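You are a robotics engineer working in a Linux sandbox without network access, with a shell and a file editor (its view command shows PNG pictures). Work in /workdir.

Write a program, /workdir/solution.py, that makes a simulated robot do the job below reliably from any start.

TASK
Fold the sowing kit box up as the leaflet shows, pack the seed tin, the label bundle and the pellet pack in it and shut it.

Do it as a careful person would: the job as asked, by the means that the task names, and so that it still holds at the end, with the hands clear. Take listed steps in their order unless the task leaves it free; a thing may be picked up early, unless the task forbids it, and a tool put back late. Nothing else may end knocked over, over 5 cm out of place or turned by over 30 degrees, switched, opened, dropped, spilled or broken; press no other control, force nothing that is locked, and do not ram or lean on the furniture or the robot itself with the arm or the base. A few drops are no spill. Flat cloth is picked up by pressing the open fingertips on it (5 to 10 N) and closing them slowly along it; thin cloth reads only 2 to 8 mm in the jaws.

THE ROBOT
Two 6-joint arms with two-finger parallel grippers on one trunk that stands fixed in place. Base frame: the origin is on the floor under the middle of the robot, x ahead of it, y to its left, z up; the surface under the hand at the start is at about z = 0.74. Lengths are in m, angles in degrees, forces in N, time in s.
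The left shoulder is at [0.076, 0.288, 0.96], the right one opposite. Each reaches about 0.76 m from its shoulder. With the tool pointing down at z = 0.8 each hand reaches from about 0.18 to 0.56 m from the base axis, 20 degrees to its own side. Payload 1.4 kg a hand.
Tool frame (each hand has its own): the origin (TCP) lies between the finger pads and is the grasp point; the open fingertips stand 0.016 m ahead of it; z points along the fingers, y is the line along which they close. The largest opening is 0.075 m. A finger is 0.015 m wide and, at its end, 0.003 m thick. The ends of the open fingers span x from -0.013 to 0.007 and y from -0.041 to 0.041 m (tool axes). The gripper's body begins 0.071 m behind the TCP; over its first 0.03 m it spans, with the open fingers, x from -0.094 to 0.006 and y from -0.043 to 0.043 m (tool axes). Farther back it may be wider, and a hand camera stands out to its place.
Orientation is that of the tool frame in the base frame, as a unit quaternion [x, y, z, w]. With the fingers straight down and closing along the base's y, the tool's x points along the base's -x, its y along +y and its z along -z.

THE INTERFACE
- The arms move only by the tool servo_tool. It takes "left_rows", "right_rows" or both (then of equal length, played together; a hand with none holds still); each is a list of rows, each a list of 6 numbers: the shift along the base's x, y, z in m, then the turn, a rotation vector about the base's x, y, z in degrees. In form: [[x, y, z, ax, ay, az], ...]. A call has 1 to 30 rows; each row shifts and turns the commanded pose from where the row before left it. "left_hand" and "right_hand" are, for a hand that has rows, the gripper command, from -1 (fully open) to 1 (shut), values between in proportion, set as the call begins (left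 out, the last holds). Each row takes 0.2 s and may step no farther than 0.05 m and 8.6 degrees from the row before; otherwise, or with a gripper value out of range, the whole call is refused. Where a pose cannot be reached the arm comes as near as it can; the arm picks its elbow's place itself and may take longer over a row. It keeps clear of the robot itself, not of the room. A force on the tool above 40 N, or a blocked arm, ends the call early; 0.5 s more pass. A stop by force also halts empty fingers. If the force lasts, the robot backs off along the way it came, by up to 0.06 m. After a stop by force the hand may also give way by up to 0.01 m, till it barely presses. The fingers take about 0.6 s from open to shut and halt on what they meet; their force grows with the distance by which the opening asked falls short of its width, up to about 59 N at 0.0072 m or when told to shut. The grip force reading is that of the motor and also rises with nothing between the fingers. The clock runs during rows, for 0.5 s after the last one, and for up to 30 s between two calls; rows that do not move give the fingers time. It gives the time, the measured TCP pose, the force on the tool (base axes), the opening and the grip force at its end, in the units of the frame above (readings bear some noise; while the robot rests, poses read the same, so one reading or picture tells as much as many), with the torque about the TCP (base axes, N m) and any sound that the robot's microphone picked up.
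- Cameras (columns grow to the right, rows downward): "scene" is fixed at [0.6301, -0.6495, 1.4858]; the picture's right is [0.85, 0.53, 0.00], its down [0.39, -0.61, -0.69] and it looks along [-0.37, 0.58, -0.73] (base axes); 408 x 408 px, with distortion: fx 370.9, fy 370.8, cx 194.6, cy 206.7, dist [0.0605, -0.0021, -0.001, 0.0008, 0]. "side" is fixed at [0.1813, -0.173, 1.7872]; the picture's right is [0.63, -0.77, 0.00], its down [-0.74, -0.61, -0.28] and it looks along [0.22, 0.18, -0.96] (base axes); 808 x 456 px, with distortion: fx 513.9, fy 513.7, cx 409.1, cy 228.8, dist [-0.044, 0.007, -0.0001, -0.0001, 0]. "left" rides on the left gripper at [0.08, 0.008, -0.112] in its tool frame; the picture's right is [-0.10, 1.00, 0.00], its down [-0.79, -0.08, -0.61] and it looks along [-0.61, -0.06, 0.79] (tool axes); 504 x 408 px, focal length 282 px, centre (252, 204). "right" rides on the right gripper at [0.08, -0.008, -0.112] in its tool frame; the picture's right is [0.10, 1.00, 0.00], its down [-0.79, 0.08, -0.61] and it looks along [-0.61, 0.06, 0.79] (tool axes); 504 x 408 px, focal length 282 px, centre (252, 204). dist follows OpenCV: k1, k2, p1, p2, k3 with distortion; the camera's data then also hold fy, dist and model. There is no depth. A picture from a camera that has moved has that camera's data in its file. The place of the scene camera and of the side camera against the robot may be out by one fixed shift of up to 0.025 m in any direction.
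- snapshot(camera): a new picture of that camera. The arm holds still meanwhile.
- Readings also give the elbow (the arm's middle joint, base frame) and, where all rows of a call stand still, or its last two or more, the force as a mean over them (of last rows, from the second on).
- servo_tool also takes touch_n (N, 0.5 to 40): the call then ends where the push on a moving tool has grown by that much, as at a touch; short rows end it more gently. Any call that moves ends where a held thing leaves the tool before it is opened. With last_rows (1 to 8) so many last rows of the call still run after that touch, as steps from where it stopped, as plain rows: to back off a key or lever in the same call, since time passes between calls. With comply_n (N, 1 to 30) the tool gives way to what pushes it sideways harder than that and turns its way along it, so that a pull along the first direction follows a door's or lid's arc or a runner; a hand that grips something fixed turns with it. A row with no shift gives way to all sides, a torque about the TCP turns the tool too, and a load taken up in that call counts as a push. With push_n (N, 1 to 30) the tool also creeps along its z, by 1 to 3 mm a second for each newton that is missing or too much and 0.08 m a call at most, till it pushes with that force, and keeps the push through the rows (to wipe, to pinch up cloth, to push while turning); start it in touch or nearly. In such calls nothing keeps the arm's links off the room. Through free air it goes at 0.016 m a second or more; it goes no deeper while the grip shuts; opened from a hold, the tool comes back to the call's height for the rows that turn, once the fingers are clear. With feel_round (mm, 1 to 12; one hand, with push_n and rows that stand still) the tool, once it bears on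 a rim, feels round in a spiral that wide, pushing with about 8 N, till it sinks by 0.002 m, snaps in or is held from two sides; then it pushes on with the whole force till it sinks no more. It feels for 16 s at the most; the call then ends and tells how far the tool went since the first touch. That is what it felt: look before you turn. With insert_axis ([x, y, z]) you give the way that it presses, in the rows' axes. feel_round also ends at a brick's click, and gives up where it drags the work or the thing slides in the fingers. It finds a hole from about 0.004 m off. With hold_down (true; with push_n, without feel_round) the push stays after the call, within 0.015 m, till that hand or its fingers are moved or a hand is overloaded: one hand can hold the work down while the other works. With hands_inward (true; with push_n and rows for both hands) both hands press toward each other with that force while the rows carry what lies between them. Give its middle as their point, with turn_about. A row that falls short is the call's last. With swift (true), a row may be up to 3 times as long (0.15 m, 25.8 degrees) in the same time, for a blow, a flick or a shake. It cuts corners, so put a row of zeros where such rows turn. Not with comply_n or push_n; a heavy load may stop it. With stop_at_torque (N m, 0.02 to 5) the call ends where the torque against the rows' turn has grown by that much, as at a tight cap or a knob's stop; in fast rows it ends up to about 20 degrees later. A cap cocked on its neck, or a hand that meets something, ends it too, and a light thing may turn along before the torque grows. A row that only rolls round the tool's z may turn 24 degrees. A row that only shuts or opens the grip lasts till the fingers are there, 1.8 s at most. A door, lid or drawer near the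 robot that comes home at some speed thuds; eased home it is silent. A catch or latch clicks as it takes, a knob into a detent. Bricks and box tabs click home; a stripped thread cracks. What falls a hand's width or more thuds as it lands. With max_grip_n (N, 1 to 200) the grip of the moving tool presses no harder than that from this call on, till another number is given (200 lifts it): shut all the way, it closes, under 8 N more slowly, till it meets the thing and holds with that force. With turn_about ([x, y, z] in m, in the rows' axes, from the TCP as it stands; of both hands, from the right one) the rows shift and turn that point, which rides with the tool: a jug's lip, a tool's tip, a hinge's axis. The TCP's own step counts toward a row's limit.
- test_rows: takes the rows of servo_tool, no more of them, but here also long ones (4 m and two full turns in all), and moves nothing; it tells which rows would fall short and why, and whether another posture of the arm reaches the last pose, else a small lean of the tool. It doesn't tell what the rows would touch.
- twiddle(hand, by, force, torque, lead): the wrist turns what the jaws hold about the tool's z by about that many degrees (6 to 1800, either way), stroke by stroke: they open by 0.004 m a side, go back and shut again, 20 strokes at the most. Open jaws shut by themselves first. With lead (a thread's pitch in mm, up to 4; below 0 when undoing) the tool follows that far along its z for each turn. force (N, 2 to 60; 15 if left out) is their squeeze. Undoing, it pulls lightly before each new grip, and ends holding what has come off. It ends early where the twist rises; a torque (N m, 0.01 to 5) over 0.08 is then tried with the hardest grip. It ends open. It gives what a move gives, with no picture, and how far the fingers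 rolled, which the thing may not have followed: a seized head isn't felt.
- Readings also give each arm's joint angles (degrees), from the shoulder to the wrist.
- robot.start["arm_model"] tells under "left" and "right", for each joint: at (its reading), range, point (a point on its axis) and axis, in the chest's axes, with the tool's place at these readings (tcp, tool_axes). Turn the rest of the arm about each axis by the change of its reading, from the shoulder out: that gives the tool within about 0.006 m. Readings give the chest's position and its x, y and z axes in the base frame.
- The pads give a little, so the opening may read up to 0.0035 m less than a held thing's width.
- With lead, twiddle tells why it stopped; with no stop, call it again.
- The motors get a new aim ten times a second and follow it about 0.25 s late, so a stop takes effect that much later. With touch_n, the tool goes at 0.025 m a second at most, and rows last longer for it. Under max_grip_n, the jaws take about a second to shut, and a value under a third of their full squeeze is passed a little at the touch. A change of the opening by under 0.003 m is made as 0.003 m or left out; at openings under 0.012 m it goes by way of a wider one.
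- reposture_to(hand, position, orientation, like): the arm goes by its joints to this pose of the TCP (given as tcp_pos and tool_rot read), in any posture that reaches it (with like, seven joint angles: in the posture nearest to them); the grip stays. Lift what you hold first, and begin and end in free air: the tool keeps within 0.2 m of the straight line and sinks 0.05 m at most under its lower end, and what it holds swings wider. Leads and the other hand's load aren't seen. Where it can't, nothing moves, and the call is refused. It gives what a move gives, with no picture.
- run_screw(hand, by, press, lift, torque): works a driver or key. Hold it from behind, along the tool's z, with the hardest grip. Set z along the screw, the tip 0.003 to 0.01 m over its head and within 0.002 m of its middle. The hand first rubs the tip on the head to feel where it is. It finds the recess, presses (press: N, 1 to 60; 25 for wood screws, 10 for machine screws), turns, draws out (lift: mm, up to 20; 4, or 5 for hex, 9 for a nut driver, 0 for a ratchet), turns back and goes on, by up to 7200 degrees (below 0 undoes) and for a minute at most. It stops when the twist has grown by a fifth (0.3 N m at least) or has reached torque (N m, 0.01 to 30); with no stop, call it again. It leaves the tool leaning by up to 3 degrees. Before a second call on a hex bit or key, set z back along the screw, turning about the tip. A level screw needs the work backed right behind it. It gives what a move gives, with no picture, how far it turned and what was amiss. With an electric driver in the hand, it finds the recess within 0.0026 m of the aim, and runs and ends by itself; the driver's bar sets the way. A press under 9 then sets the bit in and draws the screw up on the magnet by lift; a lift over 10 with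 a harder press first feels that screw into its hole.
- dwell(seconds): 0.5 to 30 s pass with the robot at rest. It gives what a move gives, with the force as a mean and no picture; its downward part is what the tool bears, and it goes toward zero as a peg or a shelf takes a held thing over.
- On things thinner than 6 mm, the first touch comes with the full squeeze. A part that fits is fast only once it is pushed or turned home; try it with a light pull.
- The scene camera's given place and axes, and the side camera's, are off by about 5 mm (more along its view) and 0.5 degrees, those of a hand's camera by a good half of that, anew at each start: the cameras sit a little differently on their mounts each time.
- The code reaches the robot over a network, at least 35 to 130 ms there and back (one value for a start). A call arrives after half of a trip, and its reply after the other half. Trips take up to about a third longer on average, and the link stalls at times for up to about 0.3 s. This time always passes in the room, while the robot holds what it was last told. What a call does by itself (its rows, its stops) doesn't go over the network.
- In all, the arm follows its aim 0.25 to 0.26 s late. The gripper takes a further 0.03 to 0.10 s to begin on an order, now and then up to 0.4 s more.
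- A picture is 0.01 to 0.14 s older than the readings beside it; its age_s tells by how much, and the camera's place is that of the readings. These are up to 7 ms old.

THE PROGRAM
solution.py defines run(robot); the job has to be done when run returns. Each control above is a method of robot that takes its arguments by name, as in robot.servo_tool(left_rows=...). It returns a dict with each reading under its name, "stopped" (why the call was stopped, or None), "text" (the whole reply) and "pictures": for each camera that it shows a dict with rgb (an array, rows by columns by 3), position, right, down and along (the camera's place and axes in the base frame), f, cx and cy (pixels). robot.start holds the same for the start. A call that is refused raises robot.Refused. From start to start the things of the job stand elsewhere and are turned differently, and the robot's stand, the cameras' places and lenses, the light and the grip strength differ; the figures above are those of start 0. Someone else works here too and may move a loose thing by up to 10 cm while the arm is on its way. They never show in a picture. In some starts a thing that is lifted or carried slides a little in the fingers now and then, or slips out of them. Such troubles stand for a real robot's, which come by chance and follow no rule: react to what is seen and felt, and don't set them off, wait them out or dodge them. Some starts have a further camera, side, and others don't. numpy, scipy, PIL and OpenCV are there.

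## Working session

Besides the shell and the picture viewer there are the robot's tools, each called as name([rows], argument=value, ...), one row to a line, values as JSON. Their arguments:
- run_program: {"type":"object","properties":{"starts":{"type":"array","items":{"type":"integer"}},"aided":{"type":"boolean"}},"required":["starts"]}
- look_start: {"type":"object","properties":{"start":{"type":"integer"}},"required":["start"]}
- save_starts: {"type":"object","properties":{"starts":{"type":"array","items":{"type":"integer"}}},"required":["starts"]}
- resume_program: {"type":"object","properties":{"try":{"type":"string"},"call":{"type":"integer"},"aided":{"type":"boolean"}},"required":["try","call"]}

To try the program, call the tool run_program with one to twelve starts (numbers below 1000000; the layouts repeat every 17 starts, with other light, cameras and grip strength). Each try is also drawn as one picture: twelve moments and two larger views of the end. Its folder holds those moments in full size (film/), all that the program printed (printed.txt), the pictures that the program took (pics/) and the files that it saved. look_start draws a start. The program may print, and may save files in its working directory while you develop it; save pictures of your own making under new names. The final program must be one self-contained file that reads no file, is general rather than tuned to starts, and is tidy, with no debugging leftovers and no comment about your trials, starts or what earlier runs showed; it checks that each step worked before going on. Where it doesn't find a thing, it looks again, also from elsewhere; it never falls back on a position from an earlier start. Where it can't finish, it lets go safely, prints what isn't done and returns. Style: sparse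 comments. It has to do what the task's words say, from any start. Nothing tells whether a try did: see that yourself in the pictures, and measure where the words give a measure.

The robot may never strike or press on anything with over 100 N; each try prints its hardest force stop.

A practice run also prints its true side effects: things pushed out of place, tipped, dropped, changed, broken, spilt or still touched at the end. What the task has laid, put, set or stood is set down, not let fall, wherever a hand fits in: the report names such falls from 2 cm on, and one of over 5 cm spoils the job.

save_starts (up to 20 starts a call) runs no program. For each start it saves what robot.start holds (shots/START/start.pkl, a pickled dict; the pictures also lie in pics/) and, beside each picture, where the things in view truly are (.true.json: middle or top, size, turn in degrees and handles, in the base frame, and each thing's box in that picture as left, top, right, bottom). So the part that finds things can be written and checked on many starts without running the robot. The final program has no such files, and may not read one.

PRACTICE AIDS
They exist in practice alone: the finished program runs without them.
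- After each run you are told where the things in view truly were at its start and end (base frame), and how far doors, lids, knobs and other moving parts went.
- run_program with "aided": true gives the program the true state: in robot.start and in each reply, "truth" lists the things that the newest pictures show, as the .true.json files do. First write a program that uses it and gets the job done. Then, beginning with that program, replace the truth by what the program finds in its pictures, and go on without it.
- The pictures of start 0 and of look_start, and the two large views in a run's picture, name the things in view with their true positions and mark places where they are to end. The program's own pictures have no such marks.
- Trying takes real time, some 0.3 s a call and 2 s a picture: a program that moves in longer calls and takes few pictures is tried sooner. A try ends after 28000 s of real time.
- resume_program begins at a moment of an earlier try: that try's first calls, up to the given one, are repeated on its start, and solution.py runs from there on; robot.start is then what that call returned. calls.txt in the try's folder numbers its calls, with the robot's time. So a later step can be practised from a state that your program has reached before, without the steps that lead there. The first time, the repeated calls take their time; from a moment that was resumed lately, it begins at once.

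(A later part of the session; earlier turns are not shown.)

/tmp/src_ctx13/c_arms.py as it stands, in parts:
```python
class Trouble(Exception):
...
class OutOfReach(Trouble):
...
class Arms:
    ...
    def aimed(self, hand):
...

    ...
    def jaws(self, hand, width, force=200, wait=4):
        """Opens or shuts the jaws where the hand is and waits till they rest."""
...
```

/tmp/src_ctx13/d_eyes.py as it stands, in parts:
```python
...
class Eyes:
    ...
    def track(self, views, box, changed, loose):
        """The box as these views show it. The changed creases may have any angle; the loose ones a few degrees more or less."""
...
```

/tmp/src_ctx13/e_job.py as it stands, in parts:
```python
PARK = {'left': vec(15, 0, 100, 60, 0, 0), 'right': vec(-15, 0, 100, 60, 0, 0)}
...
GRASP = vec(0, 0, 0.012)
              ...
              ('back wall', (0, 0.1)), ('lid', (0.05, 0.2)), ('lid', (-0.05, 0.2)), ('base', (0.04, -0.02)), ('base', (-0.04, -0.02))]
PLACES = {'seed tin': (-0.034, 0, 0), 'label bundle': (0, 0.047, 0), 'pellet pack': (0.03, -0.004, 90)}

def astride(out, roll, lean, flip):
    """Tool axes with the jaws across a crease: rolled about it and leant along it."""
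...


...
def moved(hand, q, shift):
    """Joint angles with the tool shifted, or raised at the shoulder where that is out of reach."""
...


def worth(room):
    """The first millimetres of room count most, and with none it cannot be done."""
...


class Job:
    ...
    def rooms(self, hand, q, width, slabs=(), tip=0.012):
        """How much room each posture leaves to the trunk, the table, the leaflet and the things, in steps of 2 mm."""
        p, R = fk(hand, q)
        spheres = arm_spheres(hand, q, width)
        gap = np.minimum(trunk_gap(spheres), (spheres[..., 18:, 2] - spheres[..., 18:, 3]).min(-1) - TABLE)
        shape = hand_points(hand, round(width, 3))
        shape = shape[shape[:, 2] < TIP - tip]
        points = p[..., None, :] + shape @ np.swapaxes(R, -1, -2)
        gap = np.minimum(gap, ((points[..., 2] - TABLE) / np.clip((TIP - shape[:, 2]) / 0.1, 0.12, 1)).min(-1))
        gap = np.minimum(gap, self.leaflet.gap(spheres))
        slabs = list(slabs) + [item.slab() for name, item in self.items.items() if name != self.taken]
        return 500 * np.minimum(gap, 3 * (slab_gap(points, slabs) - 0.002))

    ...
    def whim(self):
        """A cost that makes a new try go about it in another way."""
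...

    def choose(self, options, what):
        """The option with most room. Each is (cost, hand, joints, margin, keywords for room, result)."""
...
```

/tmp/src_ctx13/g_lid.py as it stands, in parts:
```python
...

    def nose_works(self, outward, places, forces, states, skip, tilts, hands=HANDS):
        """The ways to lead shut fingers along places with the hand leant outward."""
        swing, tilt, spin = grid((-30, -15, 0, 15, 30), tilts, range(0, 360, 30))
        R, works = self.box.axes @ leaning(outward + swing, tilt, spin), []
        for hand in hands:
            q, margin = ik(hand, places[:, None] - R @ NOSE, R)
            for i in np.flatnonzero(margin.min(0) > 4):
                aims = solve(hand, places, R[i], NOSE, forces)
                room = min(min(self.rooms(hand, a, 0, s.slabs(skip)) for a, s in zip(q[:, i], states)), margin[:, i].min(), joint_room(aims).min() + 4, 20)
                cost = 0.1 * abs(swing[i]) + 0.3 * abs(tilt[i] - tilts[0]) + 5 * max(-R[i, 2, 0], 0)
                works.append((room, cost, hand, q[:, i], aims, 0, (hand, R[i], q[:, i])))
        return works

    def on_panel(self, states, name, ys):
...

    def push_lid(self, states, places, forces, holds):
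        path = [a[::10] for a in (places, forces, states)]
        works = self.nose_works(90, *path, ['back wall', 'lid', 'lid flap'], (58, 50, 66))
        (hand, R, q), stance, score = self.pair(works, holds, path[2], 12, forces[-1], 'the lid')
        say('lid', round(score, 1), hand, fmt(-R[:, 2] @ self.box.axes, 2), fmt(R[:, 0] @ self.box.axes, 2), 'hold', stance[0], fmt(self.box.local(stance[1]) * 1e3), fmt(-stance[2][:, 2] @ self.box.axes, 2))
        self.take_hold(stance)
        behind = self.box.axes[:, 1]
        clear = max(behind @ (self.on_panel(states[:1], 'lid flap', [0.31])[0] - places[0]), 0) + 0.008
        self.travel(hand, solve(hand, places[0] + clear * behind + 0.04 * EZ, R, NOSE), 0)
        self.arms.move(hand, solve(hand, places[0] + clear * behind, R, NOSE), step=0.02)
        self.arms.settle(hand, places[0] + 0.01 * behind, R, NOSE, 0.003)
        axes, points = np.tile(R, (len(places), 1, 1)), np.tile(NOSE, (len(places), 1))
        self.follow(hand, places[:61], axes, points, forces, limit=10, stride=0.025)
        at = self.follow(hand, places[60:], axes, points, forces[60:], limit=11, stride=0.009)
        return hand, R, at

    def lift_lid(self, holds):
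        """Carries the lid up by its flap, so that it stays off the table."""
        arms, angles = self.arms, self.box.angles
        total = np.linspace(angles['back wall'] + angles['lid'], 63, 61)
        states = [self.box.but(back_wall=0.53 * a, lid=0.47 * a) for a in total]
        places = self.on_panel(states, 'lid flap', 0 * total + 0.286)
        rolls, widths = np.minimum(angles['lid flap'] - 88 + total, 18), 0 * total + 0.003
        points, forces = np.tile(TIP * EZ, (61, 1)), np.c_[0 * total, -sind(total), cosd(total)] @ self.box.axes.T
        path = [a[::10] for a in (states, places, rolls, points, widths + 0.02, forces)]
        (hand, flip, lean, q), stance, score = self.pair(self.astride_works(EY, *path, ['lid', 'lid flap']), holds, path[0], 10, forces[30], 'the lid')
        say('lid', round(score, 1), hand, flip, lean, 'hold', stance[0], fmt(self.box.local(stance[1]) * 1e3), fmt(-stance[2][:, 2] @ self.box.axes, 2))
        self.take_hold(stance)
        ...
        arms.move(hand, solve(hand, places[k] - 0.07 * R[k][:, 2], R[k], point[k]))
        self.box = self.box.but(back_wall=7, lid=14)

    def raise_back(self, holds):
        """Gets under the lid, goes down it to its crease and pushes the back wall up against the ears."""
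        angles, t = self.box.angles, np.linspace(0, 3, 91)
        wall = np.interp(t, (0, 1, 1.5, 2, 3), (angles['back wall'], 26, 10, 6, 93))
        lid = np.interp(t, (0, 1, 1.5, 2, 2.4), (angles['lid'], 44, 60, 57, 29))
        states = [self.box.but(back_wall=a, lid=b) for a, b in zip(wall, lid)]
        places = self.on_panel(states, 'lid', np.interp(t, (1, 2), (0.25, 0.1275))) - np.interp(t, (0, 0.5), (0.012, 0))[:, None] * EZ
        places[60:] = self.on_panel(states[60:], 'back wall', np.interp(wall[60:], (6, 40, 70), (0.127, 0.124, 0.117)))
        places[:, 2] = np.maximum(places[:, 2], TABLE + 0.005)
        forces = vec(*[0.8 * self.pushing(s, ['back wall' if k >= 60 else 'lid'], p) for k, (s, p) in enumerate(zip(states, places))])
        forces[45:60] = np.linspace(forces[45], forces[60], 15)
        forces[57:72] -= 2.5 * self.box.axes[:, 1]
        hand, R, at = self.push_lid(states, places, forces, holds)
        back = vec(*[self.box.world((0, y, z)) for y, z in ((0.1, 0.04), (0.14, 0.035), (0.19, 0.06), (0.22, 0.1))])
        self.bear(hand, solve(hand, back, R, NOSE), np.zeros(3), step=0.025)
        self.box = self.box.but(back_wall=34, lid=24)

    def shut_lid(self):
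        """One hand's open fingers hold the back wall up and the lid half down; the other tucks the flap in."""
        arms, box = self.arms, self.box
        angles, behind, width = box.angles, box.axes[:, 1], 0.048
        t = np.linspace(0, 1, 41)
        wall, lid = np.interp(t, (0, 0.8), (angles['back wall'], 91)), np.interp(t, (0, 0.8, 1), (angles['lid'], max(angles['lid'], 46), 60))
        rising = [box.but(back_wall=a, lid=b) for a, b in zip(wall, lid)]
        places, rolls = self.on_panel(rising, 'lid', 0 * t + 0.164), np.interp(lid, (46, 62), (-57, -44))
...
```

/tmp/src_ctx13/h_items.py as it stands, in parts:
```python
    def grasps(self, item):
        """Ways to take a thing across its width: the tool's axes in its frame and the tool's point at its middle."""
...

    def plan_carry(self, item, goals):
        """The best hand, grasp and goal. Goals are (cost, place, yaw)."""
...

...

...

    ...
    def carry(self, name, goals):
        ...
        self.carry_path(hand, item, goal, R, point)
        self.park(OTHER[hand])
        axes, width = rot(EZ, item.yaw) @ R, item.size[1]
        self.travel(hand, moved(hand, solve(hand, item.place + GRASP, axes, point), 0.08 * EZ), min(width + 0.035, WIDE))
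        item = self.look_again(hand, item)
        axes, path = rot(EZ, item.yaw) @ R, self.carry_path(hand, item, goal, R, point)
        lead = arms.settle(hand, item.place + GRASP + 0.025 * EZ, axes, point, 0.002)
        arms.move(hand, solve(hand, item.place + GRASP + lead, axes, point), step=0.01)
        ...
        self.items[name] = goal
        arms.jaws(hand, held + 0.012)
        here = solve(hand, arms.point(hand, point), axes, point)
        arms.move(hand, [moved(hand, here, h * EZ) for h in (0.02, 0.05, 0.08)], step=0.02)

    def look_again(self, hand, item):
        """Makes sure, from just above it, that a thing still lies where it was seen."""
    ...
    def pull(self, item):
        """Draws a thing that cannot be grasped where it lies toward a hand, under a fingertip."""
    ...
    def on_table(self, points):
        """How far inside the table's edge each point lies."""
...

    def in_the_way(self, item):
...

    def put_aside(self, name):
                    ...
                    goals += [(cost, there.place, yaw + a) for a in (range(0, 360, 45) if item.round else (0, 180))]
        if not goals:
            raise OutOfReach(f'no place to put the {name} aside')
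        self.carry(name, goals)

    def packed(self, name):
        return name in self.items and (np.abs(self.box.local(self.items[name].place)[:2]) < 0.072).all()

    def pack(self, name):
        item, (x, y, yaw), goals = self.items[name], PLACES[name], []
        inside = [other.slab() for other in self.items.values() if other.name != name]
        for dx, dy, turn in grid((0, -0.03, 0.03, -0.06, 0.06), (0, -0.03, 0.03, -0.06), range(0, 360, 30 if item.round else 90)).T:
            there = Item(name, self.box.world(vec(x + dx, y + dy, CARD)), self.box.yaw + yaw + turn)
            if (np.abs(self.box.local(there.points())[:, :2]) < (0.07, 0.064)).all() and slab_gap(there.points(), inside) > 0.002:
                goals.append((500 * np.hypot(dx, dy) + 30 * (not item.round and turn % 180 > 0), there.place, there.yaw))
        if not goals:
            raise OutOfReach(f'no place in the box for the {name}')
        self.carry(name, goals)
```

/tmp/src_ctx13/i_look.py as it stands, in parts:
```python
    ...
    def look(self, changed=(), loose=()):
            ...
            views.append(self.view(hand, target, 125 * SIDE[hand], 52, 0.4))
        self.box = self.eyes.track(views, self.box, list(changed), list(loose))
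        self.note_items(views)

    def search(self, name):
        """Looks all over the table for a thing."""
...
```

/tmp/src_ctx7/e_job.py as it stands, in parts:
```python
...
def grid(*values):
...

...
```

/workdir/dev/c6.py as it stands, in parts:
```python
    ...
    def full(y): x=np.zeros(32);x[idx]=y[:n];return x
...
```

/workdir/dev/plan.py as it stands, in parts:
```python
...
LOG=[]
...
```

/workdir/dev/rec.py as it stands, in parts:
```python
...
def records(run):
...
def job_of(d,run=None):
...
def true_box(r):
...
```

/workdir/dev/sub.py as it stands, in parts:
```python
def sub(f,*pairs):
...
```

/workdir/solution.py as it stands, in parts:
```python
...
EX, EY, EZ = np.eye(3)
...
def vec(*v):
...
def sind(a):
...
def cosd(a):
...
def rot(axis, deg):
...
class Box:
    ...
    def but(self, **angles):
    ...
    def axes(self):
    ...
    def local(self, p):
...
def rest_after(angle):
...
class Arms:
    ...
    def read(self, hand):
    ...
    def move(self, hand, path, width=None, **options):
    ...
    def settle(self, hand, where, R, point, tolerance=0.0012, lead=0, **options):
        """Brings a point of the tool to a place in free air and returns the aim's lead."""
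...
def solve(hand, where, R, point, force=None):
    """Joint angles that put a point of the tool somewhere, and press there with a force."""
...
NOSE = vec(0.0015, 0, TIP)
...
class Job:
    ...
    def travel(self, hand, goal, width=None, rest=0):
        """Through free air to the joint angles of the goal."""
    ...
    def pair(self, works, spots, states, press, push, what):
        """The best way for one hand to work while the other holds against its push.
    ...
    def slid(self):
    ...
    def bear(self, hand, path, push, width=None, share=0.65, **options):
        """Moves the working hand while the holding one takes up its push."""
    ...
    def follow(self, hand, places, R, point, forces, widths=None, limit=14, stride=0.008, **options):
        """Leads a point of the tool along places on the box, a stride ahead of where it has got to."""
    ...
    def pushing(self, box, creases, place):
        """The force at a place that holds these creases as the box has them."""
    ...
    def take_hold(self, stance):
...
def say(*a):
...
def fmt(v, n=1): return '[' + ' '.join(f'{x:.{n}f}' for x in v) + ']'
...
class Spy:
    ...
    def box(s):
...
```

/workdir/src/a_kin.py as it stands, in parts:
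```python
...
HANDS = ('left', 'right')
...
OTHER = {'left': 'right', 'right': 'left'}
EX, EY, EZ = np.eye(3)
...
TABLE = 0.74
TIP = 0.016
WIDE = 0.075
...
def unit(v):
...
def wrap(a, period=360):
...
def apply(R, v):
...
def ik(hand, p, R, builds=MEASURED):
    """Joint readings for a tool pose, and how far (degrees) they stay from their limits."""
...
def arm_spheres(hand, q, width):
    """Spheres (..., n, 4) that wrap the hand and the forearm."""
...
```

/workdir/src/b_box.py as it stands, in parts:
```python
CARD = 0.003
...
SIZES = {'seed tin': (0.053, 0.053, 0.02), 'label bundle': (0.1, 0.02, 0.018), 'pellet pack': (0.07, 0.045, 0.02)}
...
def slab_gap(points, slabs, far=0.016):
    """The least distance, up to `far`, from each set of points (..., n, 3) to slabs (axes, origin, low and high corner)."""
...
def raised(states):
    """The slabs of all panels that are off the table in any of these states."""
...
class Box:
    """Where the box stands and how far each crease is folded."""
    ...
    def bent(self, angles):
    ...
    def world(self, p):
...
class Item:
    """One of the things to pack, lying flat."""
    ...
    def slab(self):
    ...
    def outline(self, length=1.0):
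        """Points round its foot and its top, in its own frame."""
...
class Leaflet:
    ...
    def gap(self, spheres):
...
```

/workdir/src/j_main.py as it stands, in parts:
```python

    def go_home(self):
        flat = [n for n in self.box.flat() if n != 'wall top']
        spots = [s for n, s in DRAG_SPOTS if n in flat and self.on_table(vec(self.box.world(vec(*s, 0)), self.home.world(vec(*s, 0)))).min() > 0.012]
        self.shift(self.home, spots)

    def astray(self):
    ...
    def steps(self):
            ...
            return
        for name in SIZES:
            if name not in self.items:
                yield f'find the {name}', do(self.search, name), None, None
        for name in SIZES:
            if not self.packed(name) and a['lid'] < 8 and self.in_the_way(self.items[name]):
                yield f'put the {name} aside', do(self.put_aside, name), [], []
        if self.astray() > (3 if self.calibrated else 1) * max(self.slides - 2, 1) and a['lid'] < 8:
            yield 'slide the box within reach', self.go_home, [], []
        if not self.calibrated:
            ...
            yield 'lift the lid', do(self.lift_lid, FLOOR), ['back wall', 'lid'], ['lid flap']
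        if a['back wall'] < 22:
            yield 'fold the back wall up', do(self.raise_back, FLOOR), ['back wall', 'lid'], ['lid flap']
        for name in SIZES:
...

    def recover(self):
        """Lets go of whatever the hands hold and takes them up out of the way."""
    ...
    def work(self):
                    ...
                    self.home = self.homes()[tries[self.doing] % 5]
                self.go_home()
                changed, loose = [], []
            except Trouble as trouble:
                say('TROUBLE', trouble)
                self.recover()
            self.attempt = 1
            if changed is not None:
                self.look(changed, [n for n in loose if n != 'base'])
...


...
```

```bash
cd /workdir && python - <<'E'
import sys,re; sys.path.insert(0,'dev')
from sub import sub
s=open('src/g_lid.py').read()
a=s.index('    def push_lid('); b=s.index('    def lift_lid(')
s=s[:a]+s[b:]
a=s.index('    def raise_back('); b=s.index('    def shut_lid(')
s=s[:a]+'''    def raise_back(self, holds):
        """Gets under the lid and slides down it toward its crease while pushing the back wall up against the ears."""
        arms, angles, t = self.arms, self.box.angles, np.linspace(0, 1, 61)
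        lid = angles['lid'] + np.minimum(60 * t, 14)
        states = [self.box.but(back_wall=a, lid=b) for a, b in zip(np.linspace(angles['back wall'], 93, 61), lid)]
        total = vec(*[s.angles['back wall'] for s in states]) + lid
        places = self.on_panel(states, 'lid', np.interp(total, (52, total[-1] - 8), (0.25, 0.158)))
        forces = vec(*[0.8 * self.pushing(s, ['back wall'], p) for s, p in zip(states, places)])
        path = [a[::10] for a in (places, forces, states)]
        works = self.nose_works(90, *path, ['back wall', 'lid', 'lid flap'], (58, 50, 66))
        (hand, R, q), stance, score = self.pair(works, holds, path[2], 16, forces[-1], 'the lid')
        say('lid', round(score, 1), hand, fmt(-R[:, 2] @ self.box.axes, 2), fmt(R[:, 0] @ self.box.axes, 2), 'hold', stance[0], fmt(self.box.local(stance[1]) * 1e3), fmt(-stance[2][:, 2] @ self.box.axes, 2))
        self.take_hold(stance)
        behind = self.box.axes[:, 1]
        under = places[0] - 0.012 * EZ
        outside = under + (max(behind @ (self.on_panel(states[:1], 'lid flap', [0.31])[0] - under), 0.02) + 0.01) * behind
        self.travel(hand, solve(hand, outside + 0.04 * EZ, R, NOSE), 0)
        arms.move(hand, solve(hand, outside, R, NOSE), step=0.02)
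        arms.settle(hand, under, R, NOSE, 0.003)
        at = self.follow(hand, places, np.tile(R, (61, 1, 1)), np.tile(NOSE, (61, 1)), forces, limit=11, stride=0.018)
        self.bear(hand, solve(hand, np.vstack([places[at::-8], outside]) + self.slid(), R, NOSE), np.zeros(3), step=0.025)
        self.box = self.box.but(back_wall=max(rest_after(states[at].angles['back wall']) - 8, angles['back wall']))

'''+s[b:]
open('src/g_lid.py','w').write(s)
sub('src/g_lid.py',
'''"""Carries the lid up by its flap, so that it stays off the table."""''', '''"""Carries the lid up by its flap, drawn taut, so that the back wall is creased and keeps it off the table."""''',
'''        states = [self.box.but(back_wall=0.53 * a, lid=0.47 * a) for a in total]''', '''        states = [self.box.but(back_wall=0.85 * a, lid=0.15 * a) for a in total]''',
'''np.c_[0 * total, -sind(total), cosd(total)] @ self.box.axes.T''', '''rot(EX, total) @ vec(0, 1.5, 1) @ self.box.axes.T''',
'''holds, path[0], 10, forces[30], 'the lid')''', '''holds, path[0], 14, forces[30], 'the lid')''',
'''back_wall=7, lid=14)''', '''back_wall=20, lid=2)''')
sub('src/j_main.py', "        if a['back wall'] < 22:\n", "        if a['back wall'] + a['lid'] < 30 or not self.tries['fold the back wall up']:\n")
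E
./mk 'OPT.update(until="pack|inner wall", limit=3)' - 077_start0:645 077_start7:763 077_start8:744 077_start16:749 077_start10:98 077_start13:100; ls -la solution.py
```

```text
-rw-r--r-- 1 agent agent 298048 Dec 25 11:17 solution.py
```

resume_program(try="077_start0", call=645, aided=true)

```text
start 0: the program ran to its end; ended at 1231 s after 56 calls; force stops 0; side effects: none; picture: runs/078_start0/film.png
truly, at the start (base frame, m): sowing kit box middle [0.406, 0.093, 0.741], turned 16.0 degrees; seed tin middle [0.613, -0.158, 0.75], turned 118.0 degrees; sowing kit box inside top [0.406, 0.094, 0.743], turned 16.0 degrees; label bundle middle [0.431, -0.2, 0.749], turned -17.0 degrees; pellet pack middle [0.342, -0.332, 0.75], turned -178.0 degrees; sowing kit box left side middle [0.305, 0.063, 0.741], turned to -0.0 degrees (shut 90.0, open 0.0); sowing kit box left back ear middle [0.277, 0.159, 0.741], turned to 0.0 degrees (shut 90.0, open 0.0); sowing kit box left front ear middle [0.334, -0.036, 0.741], turned to -0.0 degrees (shut 90.0, open 0.0); sowing kit box back wall middle [0.378, 0.189, 0.741], turned to -0.0 degrees (shut 90.0, open 0.0); sowing kit box front wall middle [0.435, -0.004, 0.741], turned to -0.0 degrees (shut 90.0, open 0.0); sowing kit box wall top middle [0.442, -0.03, 0.741], turned to -0.0 degrees (shut 90.0, open 0.0); sowing kit box inner wall middle [0.45, -0.056, 0.741], turned to 0.0 degrees (shut 90.0, open 0.0); sowing kit box right side middle [0.508, 0.122, 0.741], turned to -0.0 degrees (shut 90.0, open 0.0); sowing kit box left lid wing middle [0.258, 0.257, 0.741], turned to 0.0 degrees (shut 90.0, open 0.0); sowing kit box lid middle [0.351, 0.281, 0.741], turned to 0.0 degrees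 (shut 90.0, open 0.0); sowing kit box right back ear middle [0.479, 0.218, 0.741], turned to 0.0 degrees (shut 90.0, open 0.0)
truly, at the end (base frame, m): sowing kit box middle [0.38, -0.035, 0.741], turned 0.0 degrees; seed tin middle [0.613, -0.158, 0.75], turned 118.0 degrees; sowing kit box inside top [0.38, -0.033, 0.743], turned 0.0 degrees; label bundle middle [0.447, -0.276, 0.749], turned -1.0 degrees; pellet pack middle [0.342, -0.332, 0.75], turned -178.0 degrees; sowing kit box lid flap middle [0.381, 0.187, 0.881], turned to 60.3 degrees (shut 90.0, open 0.0); sowing kit box left lid wing middle [0.304, 0.126, 0.833], turned to 91.0 degrees (shut 90.0, open 0.0); sowing kit box lid middle [0.381, 0.135, 0.817], turned to 0.3 degrees (shut 90.0, open 0.0); sowing kit box right lid wing middle [0.456, 0.125, 0.833], turned to 95.2 degrees (shut 90.0, open 0.0); sowing kit box wall top middle [0.38, -0.109, 0.79], turned to 77.8 degrees (shut 90.0, open 0.0); sowing kit box left side middle [0.299, -0.035, 0.766], turned to 90.8 degrees (shut 90.0, open 0.0); sowing kit box left back ear middle [0.326, 0.04, 0.765], turned to 87.0 degrees (shut 90.0, open 0.0); sowing kit box left front ear middle [0.328, -0.108, 0.765], turned to 89.6 degrees (shut 90.0, open 0.0); sowing kit box inner wall middle [0.38, -0.105, 0.767], turned to 101.1 degrees (shut 90.0, open 0.0); sowing kit box front wall middle [0.38, -0.112, 0.766], turned to 89.5 degrees (shut 90.0, open 0.0); sowing kit box back wall middle [0.38, 0.06, 0.757], turned to 38.7 degrees (shut 90.0, open 0.0)
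truly, parts that move: sowing kit box left side turns from 90 (shut) to 0 (open) degrees: -0 at the start, -0 to 160.5 on the way, 90.8 at the end; sowing kit box left back ear turns from 90 (shut) to 0 (open) degrees: 0 at the start, -77.7 to 164.2 on the way, 87 at the end; sowing kit box left front ear turns from 90 (shut) to 0 (open) degrees: -0 at the start, -77.7 to 160.5 on the way, 89.6 at the end; sowing kit box back wall turns from 90 (shut) to 0 (open) degrees: -0 at the start, -1.4 to 90.6 on the way, 38.7 at the end; sowing kit box front wall turns from 90 (shut) to 0 (open) degrees: -0 at the start, -4.1 to 90.6 on the way, 89.5 at the end; sowing kit box wall top turns from 90 (shut) to 0 (open) degrees: -0 at the start, -0.7 to 80.7 on the way, 77.8 at the end; sowing kit box inner wall turns from 90 (shut) to 0 (open) degrees: 0 at the start, 0 to 111.3 on the way, 101.1 at the end; sowing kit box right side turns from 90 (shut) to 0 (open) degrees: -0 at the start, -0 to 162.2 on the way, 88.9 at the end
```

resume_program(try="077_start10", call=98, aided=true)

```text
start 10: the program ran to its end; ended at 451 s after 124 calls; force stops 1, the hardest at 40 N; side effects: none; picture: runs/079_start10/film.png
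truly, at the start (base frame, m): sowing kit box middle [0.456, 0.175, 0.741], turned 2.0 degrees; seed tin middle [0.634, -0.216, 0.75], turned -161.0 degrees; sowing kit box inside top [0.456, 0.177, 0.743], turned 2.0 degrees; label bundle middle [0.637, 0.006, 0.749], turned 128.0 degrees; pellet pack middle [0.499, -0.116, 0.75], turned -159.0 degrees; sowing kit box left side middle [0.351, 0.17, 0.741], turned to -0.0 degrees (shut 90.0, open 0.0); sowing kit box left back ear middle [0.346, 0.27, 0.741], turned to 0.0 degrees (shut 90.0, open 0.0); sowing kit box left front ear middle [0.355, 0.068, 0.741], turned to -0.0 degrees (shut 90.0, open 0.0); sowing kit box back wall middle [0.452, 0.275, 0.741], turned to -0.0 degrees (shut 90.0, open 0.0); sowing kit box left lid wing middle [0.352, 0.37, 0.741], turned to 0.0 degrees (shut 90.0, open 0.0); sowing kit box front wall middle [0.46, 0.074, 0.741], turned to -0.0 degrees (shut 90.0, open 0.0); sowing kit box wall top middle [0.462, 0.047, 0.741], turned to -0.0 degrees (shut 90.0, open 0.0); sowing kit box lid middle [0.448, 0.371, 0.741], turned to 0.0 degrees (shut 90.0, open 0.0); sowing kit box inner wall middle [0.463, 0.02, 0.741], turned to 0.0 degrees (shut 90.0, open 0.0); sowing kit box right side middle [0.562, 0.179, 0.741], turned to -0.0 degrees (shut 90.0, open 0.0); sowing kit box right back ear middle [0.557, 0.279, 0.741], turned to 0.0 degrees (shut 90.0, open 0.0)
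truly, at the end (base frame, m): sowing kit box middle [0.415, -0.05, 0.742], turned -1.0 degrees; seed tin middle [0.634, -0.216, 0.75], turned -161.0 degrees; sowing kit box inside top [0.415, -0.048, 0.743], turned -1.0 degrees; label bundle middle [0.637, 0.006, 0.749], turned 128.0 degrees; pellet pack middle [0.454, -0.297, 0.75], turned 180.0 degrees; sowing kit box left back ear middle [0.319, 0.044, 0.768], turned to -44.1 degrees (shut 90.0, open 0.0); sowing kit box left front ear middle [0.315, -0.143, 0.768], turned to -43.8 degrees (shut 90.0, open 0.0); sowing kit box right front ear middle [0.501, -0.153, 0.765], turned to -8.3 degrees (shut 90.0, open 0.0); sowing kit box right back ear middle [0.503, 0.049, 0.765], turned to -8.3 degrees (shut 90.0, open 0.0); sowing kit box front wall middle [0.414, -0.15, 0.742], turned to -0.0 degrees (shut 90.0, open 0.0); sowing kit box back wall middle [0.416, 0.051, 0.741], turned to 0.0 degrees (shut 90.0, open 0.0); sowing kit box wall top middle [0.413, -0.178, 0.742], turned to -0.1 degrees (shut 90.0, open 0.0); sowing kit box inner wall middle [0.413, -0.205, 0.742], turned to 0.1 degrees (shut 90.0, open 0.0); sowing kit box left side middle [0.336, -0.049, 0.766], turned to 96.9 degrees (shut 90.0, open 0.0); sowing kit box right side middle [0.498, -0.051, 0.766], turned to 86.2 degrees (shut 90.0, open 0.0); sowing kit box lid middle [0.417, 0.147, 0.741], turned to -0.0 degrees (shut 90.0, open 0.0)
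truly, parts that move: sowing kit box left side turns from 90 (shut) to 0 (open) degrees: -0 at the start, -0.1 to 162.4 on the way, 96.9 at the end; sowing kit box left back ear turns from 90 (shut) to 0 (open) degrees: 0 at the start, -78.2 to 2.6 on the way, -44.1 at the end; sowing kit box left front ear turns from 90 (shut) to 0 (open) degrees: -0 at the start, -77.7 to 0.2 on the way, -43.8 at the end; sowing kit box back wall turns from 90 (shut) to 0 (open) degrees: -0 at the start, -0.2 to 5.1 on the way, 0 at the end; sowing kit box left lid wing turns from 90 (shut) to 0 (open) degrees: 0 at the start, 0 to 0.4 on the way, 0.3 at the end; sowing kit box front wall turns from 90 (shut) to 0 (open) degrees: -0 at the start, -0 to 0.6 on the way, -0 at the end; sowing kit box wall top turns from 90 (shut) to 0 (open) degrees: -0 at the start, -0.1 to -0 on the way, -0.1 at the end; sowing kit box lid turns from 90 (shut) to 0 (open) degrees: 0 at the start, 0 to 0.1 on the way, -0 at the end
```

```bash
cd /workdir && W=170 ./seg 078 652 700 | grep -v '^#.* [LR]\[[^]]*\] w[0-9]* f\[[^]]*\] *$' | sed -E 's/ R\[[^]]*\] w0 f\[[^]]*\]//'; W=170 ./ss 079
```

```text
#652 L[9 279 20] w30 f[2 -1 -1]  box 380 -35 0.0
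#653 L[9 277 21] w3 f[1 0 0] LF=62
jaws 0.0026
#655 L[10 279 20] w3 f[2 1 -1] | err 0 0 [0 -3 -2] slid [1 -2 0] ff [0 1.5 1.0] felt [0.9 0.2 -1.5]
#656 L[10 272 49] w3 f[-1 0 0] L=4 LF=63 LBE=85 | err 9 8 [-1 -1 2] slid [0 -1 0] ff [0 1.3 1.2] felt [0.4 0.5 0.2]
#657 L[10 264 77] w3 f[2 0 1] L=9 LF=62 RS=91 | err 17 17 [-1 -1 0] slid [0 -1 0] ff [0 1.1 1.4] felt [-0.2 0.5 1.2]
#658 L[9 248 106] w3 f[1 1 1] L=13 LF=61 LS=91 LBE=86 RS=90 | err 26 26 [1 -1 0] slid [1 -1 0] ff [0 0.9 1.6] felt [-0.1 0.4 1.6]
#659 L[9 227 135] w3 f[-1 0 1] LF=60 RBE=83 | err 35 36 [1 2 -2] slid [1 0 0] ff [0 0.6 1.7] felt [0.3 0.4 0.4]
#660 L[8 203 158] w3 f[1 -1 1] LBE=87 RS=89 RBE=85 | err 45 45 [1 0 0] slid [1 -1 0] ff [0 0.3 1.8] felt [0.2 0.1 0.7]
#661 L[8 178 178] w3 f[3 -2 1] LF=51 LBE=88 RBE=86 | err 54 54 [2 -1 -2] slid [1 -1 0] ff [0 0 1.8] felt [0.7 -0.6 -0.6]
#662 L[8 162 188] w3 f[2 -2 0] LF=46 | err 60 59 [1 -4 -2] ff [0 -0.2 1.8] felt [0.7 -1.2 -0.9]
#663 L[8 162 188] w3 f[1 -1 -1] | err 60 60 [1 -3 -2] ff [0 -0.2 1.8] felt [1 -1.3 -1.7]
#664 L[10 261 84] w3 f[-1 1 0] L=0 LF=63 LBE=86 RBE=82
#665 L[9 262 83] w40 f[0 0 0] LF=61
#667 L[-16 272 146] w40 f[-1 0 1] BW=19 box 380 -35 -0.1
#669  box 380 -35 -0.2
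#671 L[-95 264 273] w0 f[0 1 1]  box 380 -35 -0.1
LOOK #672 t1181 cpu0.9 box 381 -36 -0.2 err 1.3 -1.3 -0.0 FW=90 WT=78 IW=101 BW=19(-3) L=0(+3) LF=61 LS=91 LFE=90 LBE=86 LLW=91 RS=89?(+2) RFE=90? RBE=82 RLW=95 bundle[13
STEP fold the back wall up 1
lid 19.0 left [0.00 0.85 0.53] [-1.00 0.00 0.00] hold right [-0.0 -15.0 3.0] [0.00 -0.50 0.87]
#678 L[2 277 86] w0 f[1 0 0]  box 380 -35 0.0
#682 L[1 242 55] w0 f[-1 0 0] | err 0 0 [1 -1 0] ff [0 0 0.1] felt [0.3 -0.8 -0.3]
#683 L[1 233 77] w0 f[1 -1 0] L=2 | err 4 4 [0 0 1] slid [-1 1 0] ff [0 -0.1 0.2] felt [0.4 -1.4 -0.1]
#684 L[1 222 98] w0 f[-1 -2 1] L=4 | err 8 8 [0 -1 0] slid [-1 2 0] ff [0 -0.2 0.3] felt [0.4 -1.5 0]
#685 L[1 207 117] w0 f[0 -1 0] L=5 | err 12 12 [1 -1 0] slid [-1 2 0] ff [0 -0.3 0.4] felt [0.4 -1.6 -0.2]
#686 L[1 192 130] w0 f[2 0 0] L=7 | err 16 16 [1 0 -1] slid [-1 2 0] ff [0 -0.4 0.4] felt [0.3 -1.9 -0.3]
#687 L[1 171 132] w0 f[1 -1 1] L=8 | err 21 21 [0 0 -1] slid [-1 2 0] ff [0 -0.6 0.5] felt [0.8 -2.7 -0.6]
#688 L[1 150 131] w0 f[0 -2 0] L=9 LF=60 | err 26 26 [0 1 -2] slid [-1 2 0] ff [0 -0.9 0.5] felt [0.8 -2.7 -0.8]
#689 L[1 133 127] w0 f[0 -1 0] | err 31 31 [0 1 -2] slid [-1 2 0] ff [0 -1.1 0.5] felt [0.4 -2.6 -1.1]
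#690 L[2 113 121] w0 f[2 -1 1] | err 37 37 [0 1 -4] slid [0 2 0] ff [0 -1.3 0.4] felt [0.8 -3.8 -1.6]
#691 L[2 98 106] w0 f[2 -2 -1] BW=74 | err 43 43 [0 1 0] slid [0 3 0] ff [0 -1.6 0.3] felt [0.5 -3.6 -1.3]
#692 L[1 87 93] w0 f[0 -2 -1] BW=81 L=8 | err 49 49 [0 -1 0] slid [0 2 0] ff [0 -2 0.2] felt [0.2 -3.7 -1.3]
#693 L[1 71 82] w0 f[0 -3 -1] BW=90 L=10 LBE=90 RBE=90 | err 57 57 [0 1 0] slid [0 3 0] ff [0 -2.4 -0.2] felt [-0.2 -3.3 -1.5]
#694 L[1 70 79] w0 f[2 -4 -2] BW=91 L=12 | err 60 58 [0 -4 3] slid [0 2 0] ff [0 -2.5 -0.3] felt [0.6 -5.8 -1.9]
#695 L[3 69 79] w0 f[1 -5 -1] L=14 | err 60 60 [-2 -1 2] slid [0 3 0] ff [0 -2.5 -0.3] felt [0.4 -6.1 -1.7]
#696 L[3 278 46] w0 f[1 2 -1] BW=39 LBE=87 RBE=85
#697 L=0
LOOK #701 t1231 cpu0.9 box 380 -36 -0.1 err -0.2 -1.5 -0.1 FW=90 WT=78 IW=101 BW=39(-2) L=0(+2) LF=60(+4) LS=91 LFE=90 LBE=87 LLW=91 RS=89(+3) RFE=90 RBE=85(-2) RLW=95 bu
STOPPED
=== 079_start10
STEP lift the left side 1
lift left side right 1 21 42 [-78.5 -30.0 3.0]
  closed 44.5 3 asked 43.8
  shut 43.7 13
  rolled 43.7 12
LOOK #113 t247 cpu0.4 box 415 -48 0.1 err 1.1 -0.4 0.3 LS=16(-9) bundle[-2 7]-2
STEP lift the right side 1
lift right side right 1 0 55 [78.5 -30.0 3.0]
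#120 R[109 -32 6] w45 f[-2 -1 0] RS=1 box 413 -47 -0.2 stopped in row 4 (right hand): the force on the tool passed its limit at 40 N (the readings are from after the stop
TROUBLE stopped in row 4 (right hand): the force on the tool passed its limit at 40 N (the readings are from after the stop); the commanded pose is now the measured one
LOOK #128 t279 cpu0.4 box 414 -48 -0.1 err 0.6 -1.5 -0.0 LS=16 bundle[-2 7]-2 t pack[3 -7]32
STEP lift the right side 2
lift right side right 1 0 55 [78.5 -30.0 3.0]
  closed 46.4 14 asked 43.8
  shut 46.4 14
  rolled 42.5 9
LOOK #146 t317 cpu0.5 box 415 -49 -0.5 err 0.0 -1.6 0.2 LS=16 RS=25(-3) t pack[2 -7]32
STEP fold the left side up 1
left side right 1 0 0 -25 hold left [10.0 100.0 3.0] [-0.01 0.67 0.74]
LOOK #182 t382 cpu1.1 box 420 -48 1.3 err 0.8 -0.4 0.3 LS=97 LFE=-44(+138) LBE=-44 RS=25
STEP fold the right side up 1
right side right 1 -30 0 -10 hold left [-10.0 100.0 3.0] [0.01 0.26 0.97]
LOOK #222 t451 cpu1.0 box 416 -52 -0.5 err 1.4 -1.5 0.3 LS=97 LFE=-44 LBE=-44 RS=86 RFE=-8 RBE=-8
STOPPED
```

```bash
cd /workdir && python - <<'E'
import sys,re; sys.path.insert(0,'dev')
from sub import sub
s=open('src/h_items.py').read()
a=s.index('    def plan_carry('); b=s.index('        self.park(OTHER[hand])\n        axes, width = rot(EZ, item.yaw) @ R')
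s=s[:a]+'''    def carries(self, item, goals):
        """For each way to take a thing its best goals, by merit. Goals are (cost, place, yaw)."""
        costs, places, yaws = map(np.array, zip(*goals))
        costs = costs + 0.02 * np.abs(wrap(yaws - item.yaw))
        R, points, leans = self.grasps(item)
        slabs, found = raised([self.box]), []

        def merits(hand, q, margin, width):
            return worth(np.minimum(margin - 3, self.rooms(hand, q, width, slabs)))

        for hand in HANDS:
            axes = rot(EZ, item.yaw) @ R
            start = merits(hand, *ik(hand, item.place + GRASP - apply(axes, points), axes), min(item.size[1] + 0.03, WIDE)) - 0.2 * leans
            for i in np.argsort(-start)[:min(np.isfinite(start).sum(), 50)]:
                axes = rot(EZ, yaws) @ R[i]
                q, margin = ik(hand, places + GRASP - axes @ points[i], axes)
                k = np.argsort(np.where(margin > 6, costs, np.inf))[:50]
                total = start[i] + merits(hand, q[k], margin[k], item.size[1] + 0.004) - costs[k] - self.whim()
                n = np.argmax(total)
                if total[n] > -np.inf:
                    found.append((total[n], hand, R[i], points[i], Item(item.name, places[k[n]], yaws[k[n]])))
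        return sorted(found, key=lambda f: -f[0])

    def carry_path(self, hand, item, goal, R, point):
        """The lowest way from where a thing lies to above its goal, and its cost."""
        heights, slabs = vec(0.012, 0.036, 0.064, 0.1, 0.14, 0.19), raised([self.box])
        things = slabs + [other.slab() for name, other in self.items.items() if name != item.name]
        across = unit(np.cross(goal.place - item.place, EZ) + 1e-6)
        routes = [[(item.place + goal.place) / 2 + d * across] for d in (0, -0.08, 0.08)]
        routes += [self.box.world(np.c_[np.full(len(ys), x), ys, np.zeros(len(ys))]) for x in (-0.14, 0.14) for ys in ([0], [0.25, 0.06])]
        best, result, turn = np.inf, None, wrap(goal.yaw - item.yaw)
        for route, turn in itertools.product(routes, (turn, turn - 360 * np.sign(turn))[:1 + (abs(turn) > 90)]):
            knots = [item.place, *route, goal.place]
            way = np.vstack([np.linspace(a, b, int(np.linalg.norm(b - a) / 0.012) + 8) for a, b in zip(knots, knots[1:])])
            frames = rot(EZ, item.yaw + turn * np.minimum(np.linspace(0, 1.3, len(way)), 1))[:, None]
            places = way[:, None] * (1, 1, 0) + (TABLE + heights[:, None]) * EZ
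            q, margin = ik(hand, places + GRASP - frames @ R @ point, frames @ R)
            if margin.max(1).min() < 2:
                continue
            load = places[..., None, :] + item.outline() @ np.swapaxes(frames, -1, -2)
            free = (margin > 2) & (self.rooms(hand, q, item.size[1], slabs) > 0) & (slab_gap(load, things) > 0.008)
            free &= (self.leaflet.gap(np.concatenate([load, 0 * load[..., :1]], -1)) > 0.01) & (self.on_table(places) > 0)
            level = np.maximum.accumulate(np.r_[free.argmax(1)[1:], free[-1].argmax()])
            cost = 300 * heights[level].sum() * np.linalg.norm(np.diff(way, axis=0), axis=1).mean()
            if free[np.arange(len(way)), level].all() and cost < best:
                best, result = cost, q[np.arange(len(way)), level]
        return result, best

    def carry(self, name, goals):
        """Takes a thing to the best of these goals; tells whether there was a way to one."""
        arms, item = self.arms, self.items[name]
        self.taken, best, plan = name, -np.inf, None
        for merit, hand, R, point, goal in self.carries(item, goals)[:40]:
            if merit - 5 > best:
                total = merit - self.carry_path(hand, item, goal, R, point)[1]
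                if total > best:
                    best, plan = total, (hand, R, point, goal)
        if plan is None:
            return False
        hand, R, point, goal = plan
        say('carry', name, round(best, 1), hand, fmt(-(rot(EZ, item.yaw) @ R)[:, 2], 2), 'to', fmt(goal.place * 1e3, 0), round(goal.yaw))
'''+s[b:]
a=s.index('    def pack(')
s=s[:a]+'''    def pack(self, name):
        box, goals = self.box, []
        inside = [other.slab() for other in self.items.values() if self.packed(other.name)]
        for mirror in (1, -1):
            slots = {n: Item(n, box.world(vec(mirror * x, y, CARD)), box.yaw + yaw) for n, (x, y, yaw) in PLACES.items() if not self.packed(n)}
            crowded = sum(slab_gap((slot.points() + slot.place) / 2, inside) < 0.004 for slot in slots.values())
            slot = slots[name]
            for dx, dy, turn in grid((0, -0.005, 0.005), (0, -0.006, 0.006), range(0, 360, 20 if slot.round else 180)).T:
                there = Item(name, slot.place + box.axes @ (dx, dy, 0), slot.yaw + turn)
                on_top = slab_gap((there.points() + there.place) / 2, inside) < 0.004
                goals.append((600 * np.hypot(dx, dy) + 100 * (crowded + on_top), there.place + 0.02 * on_top * EZ, there.yaw))
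        if not self.carry(name, goals):
            if self.astray() > 1:
                raise OutOfReach(f'no way to carry the {name} to the box')
            self.put_aside(name)
'''
open('src/h_items.py','w').write(s)
sub('src/h_items.py',
'''        axes, path = rot(EZ, item.yaw) @ R, self.carry_path(hand, item, goal, R, point)
''', '''        axes, (path, _) = rot(EZ, item.yaw) @ R, self.carry_path(hand, item, goal, R, point)
        if path is None:
            raise Trouble(f'the {name} lies otherwise than it seemed')
''',
'''        arms.jaws(hand, held + 0.012)
''', '''        arms.jaws(hand, held + 0.009)
''',
'''for h in (0.02, 0.05, 0.08)], step=0.02)
''', '''for h in (0.02, 0.05, 0.08)], step=0.02)
        return True
''',
'''        if not goals:
            raise OutOfReach(f'no place to put the {name} aside')
        self.carry(name, goals)
''', '''        if not goals:
            raise OutOfReach(f'no place to put the {name} aside')
        if not self.carry(name, goals):
            self.pull(item)
''')
sub('src/e_job.py', "{'seed tin': (-0.034, 0, 0), 'label bundle': (0, 0.047, 0), 'pellet pack': (0.03, -0.004, 90)}", "{'seed tin': (-0.036, -0.011, 0), 'label bundle': (0, 0.038, 0), 'pellet pack': (0.028, -0.014, 90)}",
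"for name, item in self.items.items() if name != self.taken]", "for name, item in self.items.items() if name != self.taken and not (self.taken and self.packed(name))]")
sub('src/g_lid.py', '''    def nose_works(''', '''    def tow(self, goal):
        """Slides the tray to a pose by its rolled wall."""
        arms, box = self.arms, self.box
        way = vec(goal.x - box.x, goal.y - box.y, wrap(goal.yaw - box.yaw))
        states = [Box(*(vec(box.x, box.y, box.yaw) + t * way), box.angles) for t in np.linspace(0, 1, 7)]
        places, point, options = vec(*[s.world(vec(0, -0.0735, 0.032)) for s in states]), TIP * EZ, []
        for hand, flip, lean in itertools.product(HANDS, (1, -1), range(-40, 41, 10)):
            R = vec(*[s.axes @ astride(-EY, 0, lean, flip) for s in states])
            q, margin = ik(hand, places - R @ point, R)
            keywords = dict(width=0.04, other=arm_spheres(OTHER[hand], PARK[OTHER[hand]], WIDE))
            options.append((0.2 * abs(lean), hand, q, margin.min(), keywords, (hand, R, q)))
        hand, R, q = self.choose(options, 'the front wall')
        say('tow', hand, fmt(way * (1e3, 1e3, 1), 0), fmt(-R[0][:, 2], 2))
        self.park(OTHER[hand])
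        self.travel(hand, moved(hand, q[0], 0.06 * EZ), 0.04)
        lead = arms.settle(hand, places[0], R[0], point, 0.002)
        if not 0.004 < arms.jaws(hand, 0, 15) < 0.016:
            raise Trouble('the front wall is not in the jaws')
        arms.move(hand, solve(hand, places + lead, R, point), step=0.01, turn=3)
        lead = arms.settle(hand, places[-1], R[-1], point, 0.002, lead)
        arms.jaws(hand, 0.035)
        arms.move(hand, [moved(hand, arms.aimed(hand), h * EZ) for h in (0.03, 0.06)], step=0.02)
        self.box = states[-1]

    def nose_works(''')
sub('src/j_main.py', '''    def go_home(self):
''', '''    def go_home(self):
        if self.arms.clicks > 1:
            return self.tow(self.home)
''',
'''        for name in SIZES:
            if name not in self.items:
                yield f'find the {name}', do(self.search, name), None, None
        for name in SIZES:
            if not self.packed(name) and a['lid'] < 8 and self.in_the_way(self.items[name]):
                yield f'put the {name} aside', do(self.put_aside, name), [], []
        if self.astray() > (3 if self.calibrated else 1) * max(self.slides - 2, 1) and a['lid'] < 8:
''', '''        for name in SIZES:
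            if name not in self.items and not self.calibrated and self.tries[f'find the {name}'] < 2:
                yield f'find the {name}', do(self.search, name), None, None
        for name, item in self.items.items():
            if a['back wall'] + a['lid'] < 12 and not (rolled and self.packed(name)) and self.in_the_way(item):
                yield f'put the {name} aside', do(self.put_aside, name), [], []
        if self.astray() > (1.6 if rolled else 3 if self.calibrated else 1) * max(self.slides - 2, 1):
''',
'''        for name in SIZES:
            if not self.packed(name):
''', '''        for name in SIZES:
            if name not in self.items:
                yield f'find the {name}', do(self.search, name), None, None
            if not self.packed(name):
''',
'''                self.go_home()
                changed, loose = [], []
''', '''                changed, loose = [], []
                try:
                    self.go_home()
                except Trouble:
                    self.recover()
''')
E
cat > dev/pk.py <<'E'
import sys;sys.path.insert(0,'/workdir/dev')
from rec import *
for run,box in (('078',None),('077_start8',None),('077_start16',None)):
    r=[x for x in records(run) if x['kind']=='look' and 'pack' not in x['doing']][-1]
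    j=job_of(r['after']); j.box=true_box(r).bent({'back wall':39,'lid':0,'lid flap':60})
    if '16' in run: j.box=Box(0.385,0.06,180,j.box.angles)
    def park(h): raise Planned
    j.park=park
    cp=j.carry_path; P=[]
    def spy(hand,item,goal,R,point):
        q,c=cp(hand,item,goal,R,point); P.append((c,goal,q,hand)); return q,c
    j.carry_path=spy
    for n in SIZES:
        LOG.clear();P.clear();t=time.time()
        try: j.pack(n)
        except Planned: pass
        except Trouble as e: LOG.append(str(e))
        print(run,n,fmt(j.items[n].place*1e3,0),LOG,len(P),sum(np.isfinite(p[0]) for p in P),'%.1fs'%(time.time()-t))
        m=re.search(r'to \[(.*)\] (-?\d+)',LOG[-1])
        if m:
            g=vec(*map(float,m[1].split()))/1e3; j.items[n]=Item(n,g,float(m[2])); print('    local',fmt(j.box.local(g)*1e3,0),'cost',round(min(p[0] for p in P),1))
E
OMP_NUM_THREADS=1 python dev/pk.py
```

```text
078 seed tin [615 -158 740] ['carry seed tin 29.9 right [-0.50 -0.03 0.87] to [416 -46 743] 340'] 1 1 0.1s
    local [36 -11 3] cost 2.4
078 label bundle [460 -278 740] ['carry label bundle 31.7 right [-0.00 -0.00 1.00] to [380 -3 743] 0'] 1 1 0.1s
    local [0 32 3] cost 3.3
078 pellet pack [343 -335 740] ['carry pellet pack 30.9 right [-0.00 -0.00 1.00] to [357 -49 743] 90'] 1 1 0.1s
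    local [-23 -14 3] cost 3.0
077_start8 seed tin [411 -305 740] ['carry seed tin 34.5 right [-0.00 -0.00 1.00] to [318 -51 743] 33'] 1 1 0.2s
    local [-36 -11 3] cost 3.0
077_start8 label bundle [282 -285 740] ['carry label bundle 22.1 right [-0.00 -0.00 1.00] to [359 -13 743] -7'] 1 1 0.0s
    local [-0 32 3] cost 3.2
077_start8 pellet pack [521 -306 740] ['carry pellet pack 29.6 right [-0.00 -0.00 1.00] to [381 -62 743] 83'] 1 1 0.1s
    local [28 -14 3] cost 2.8
077_start16 seed tin [456 -340 740] ['carry seed tin 21.3 right [-0.25 0.05 0.97] to [421 71 743] 400'] 40 27 2.3s
    local [-36 -11 3] cost 11.6
077_start16 label bundle [338 -319 740] ['carry label bundle 23.3 right [-0.00 -0.00 1.00] to [385 28 743] 360'] 2 2 0.1s
    local [-0 32 3] cost 11.8
077_start16 pellet pack [357 -398 740] ['carry pellet pack 20.9 right [-0.00 -0.00 1.00] to [357 74 743] 450'] 2 2 0.1s
    local [28 -14 3] cost 13.1
```

```bash
cd /workdir && python - <<'E'
import sys,re; sys.path.insert(0,'dev')
from sub import sub
sub('src/h_items.py', "cost = 300 * heights[level].sum() *", "cost = 300 * np.maximum(heights[level], 4 * heights[level] - 0.2).sum() *",
'''    def pack(self, name):''', '''    def relocate(self, box):
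        """Notes a new state of the box, with the things in it."""
        for name, item in self.items.items():
            if self.packed(name):
                self.items[name] = Item(name, box.world(self.box.local(item.place)), item.yaw + box.yaw - self.box.yaw)
        self.box = box

    def pack(self, name):''')
sub('src/g_lid.py', '''step=0.02)
        self.box = states[-1]
''', '''step=0.02)
        self.relocate(states[-1])
''')
sub('src/i_look.py', "self.box = self.eyes.track(views, self.box, list(changed), list(loose))", "self.relocate(self.eyes.track(views, self.box, list(changed), list(loose)))")
E
sed -i "s/'cost',round(min(p\[0\] for p in P),1))/'cost',round(min(p[0] for p in P),1),'top',fmt([fk(p[3],p[2])[0][:,2].max()-TABLE for p in sorted(P,key=lambda p:p[0])[:1]],3))/" dev/pk.py; OMP_NUM_THREADS=1 python dev/pk.py | tail -6; ./mk 'OPT.update(limit=3)' - 078_start0:701 077_start7:763 077_start8:744 077_start16:749; sed -n '1,400p' src/d_eyes.py | grep -n 'def \|^class'
```

```text
077_start16 seed tin [456 -340 740] ['carry seed tin 6.3 right [-0.25 0.05 0.97] to [421 71 743] 400'] 40 27 2.3s
    local [-36 -11 3] cost 26.7 top [0.161]
077_start16 label bundle [338 -319 740] ['carry label bundle 12.2 right [-0.00 -0.00 1.00] to [385 28 743] 360'] 3 3 0.2s
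    local [-0 32 3] cost 22.9 top [0.120]
077_start16 pellet pack [357 -398 740] ['carry pellet pack 8.3 right [-0.00 -0.00 1.00] to [357 74 743] 450'] 3 3 0.2s
    local [28 -14 3] cost 23.0 top [0.120]
10:def sample(image, uv):
15:def outline_points(step=0.006):
37:def family(name):
42:def blocked(box, eye, points, names=PANELS, ahead=0.0):
56:def masked(image, uv):
68:class View:
71:    def __init__(self, hand, picture, mount, width, tint=None):
103:    def project(self, points):
107:    def rays(self, uv):
110:    def ground(self, uv, z):
114:    def slope(self, points, normals):
120:    def edges(self, box, names):
138:    def rims(self, box, names, reach):
155:    def cover(self, box):
161:    def agreement(self, box, names):
170:    def evidence(self, name, box):
179:def camera_axes(picture):
183:def turning(axis, point):
188:class Eyes:
191:    def __init__(self, arms):
207:    def part(hand):
210:    def builds(self):
214:    def take(self, hand):
221:    def pose(self, hand, q):
230:    def place(self, view):
234:    def sight_fingers(self, views):
255:    def locate(self, views, box, reach, turn, step=0.012):
271:    def fit(self, views, box, reaches, creases=(), names=PANELS, calibrate=False):
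306:    def calibrate(self, views, box):
315:    def scan(self, views, box, name, angles):
319:    def track(self, views, box, changed, loose):
329:    def spot(self, views, name, box, allowed):
340:            def fits(pose):
354:def plan_view(views, step=0.004):
361:def find_table(views, box):
372:def find_leaflet(views):
```

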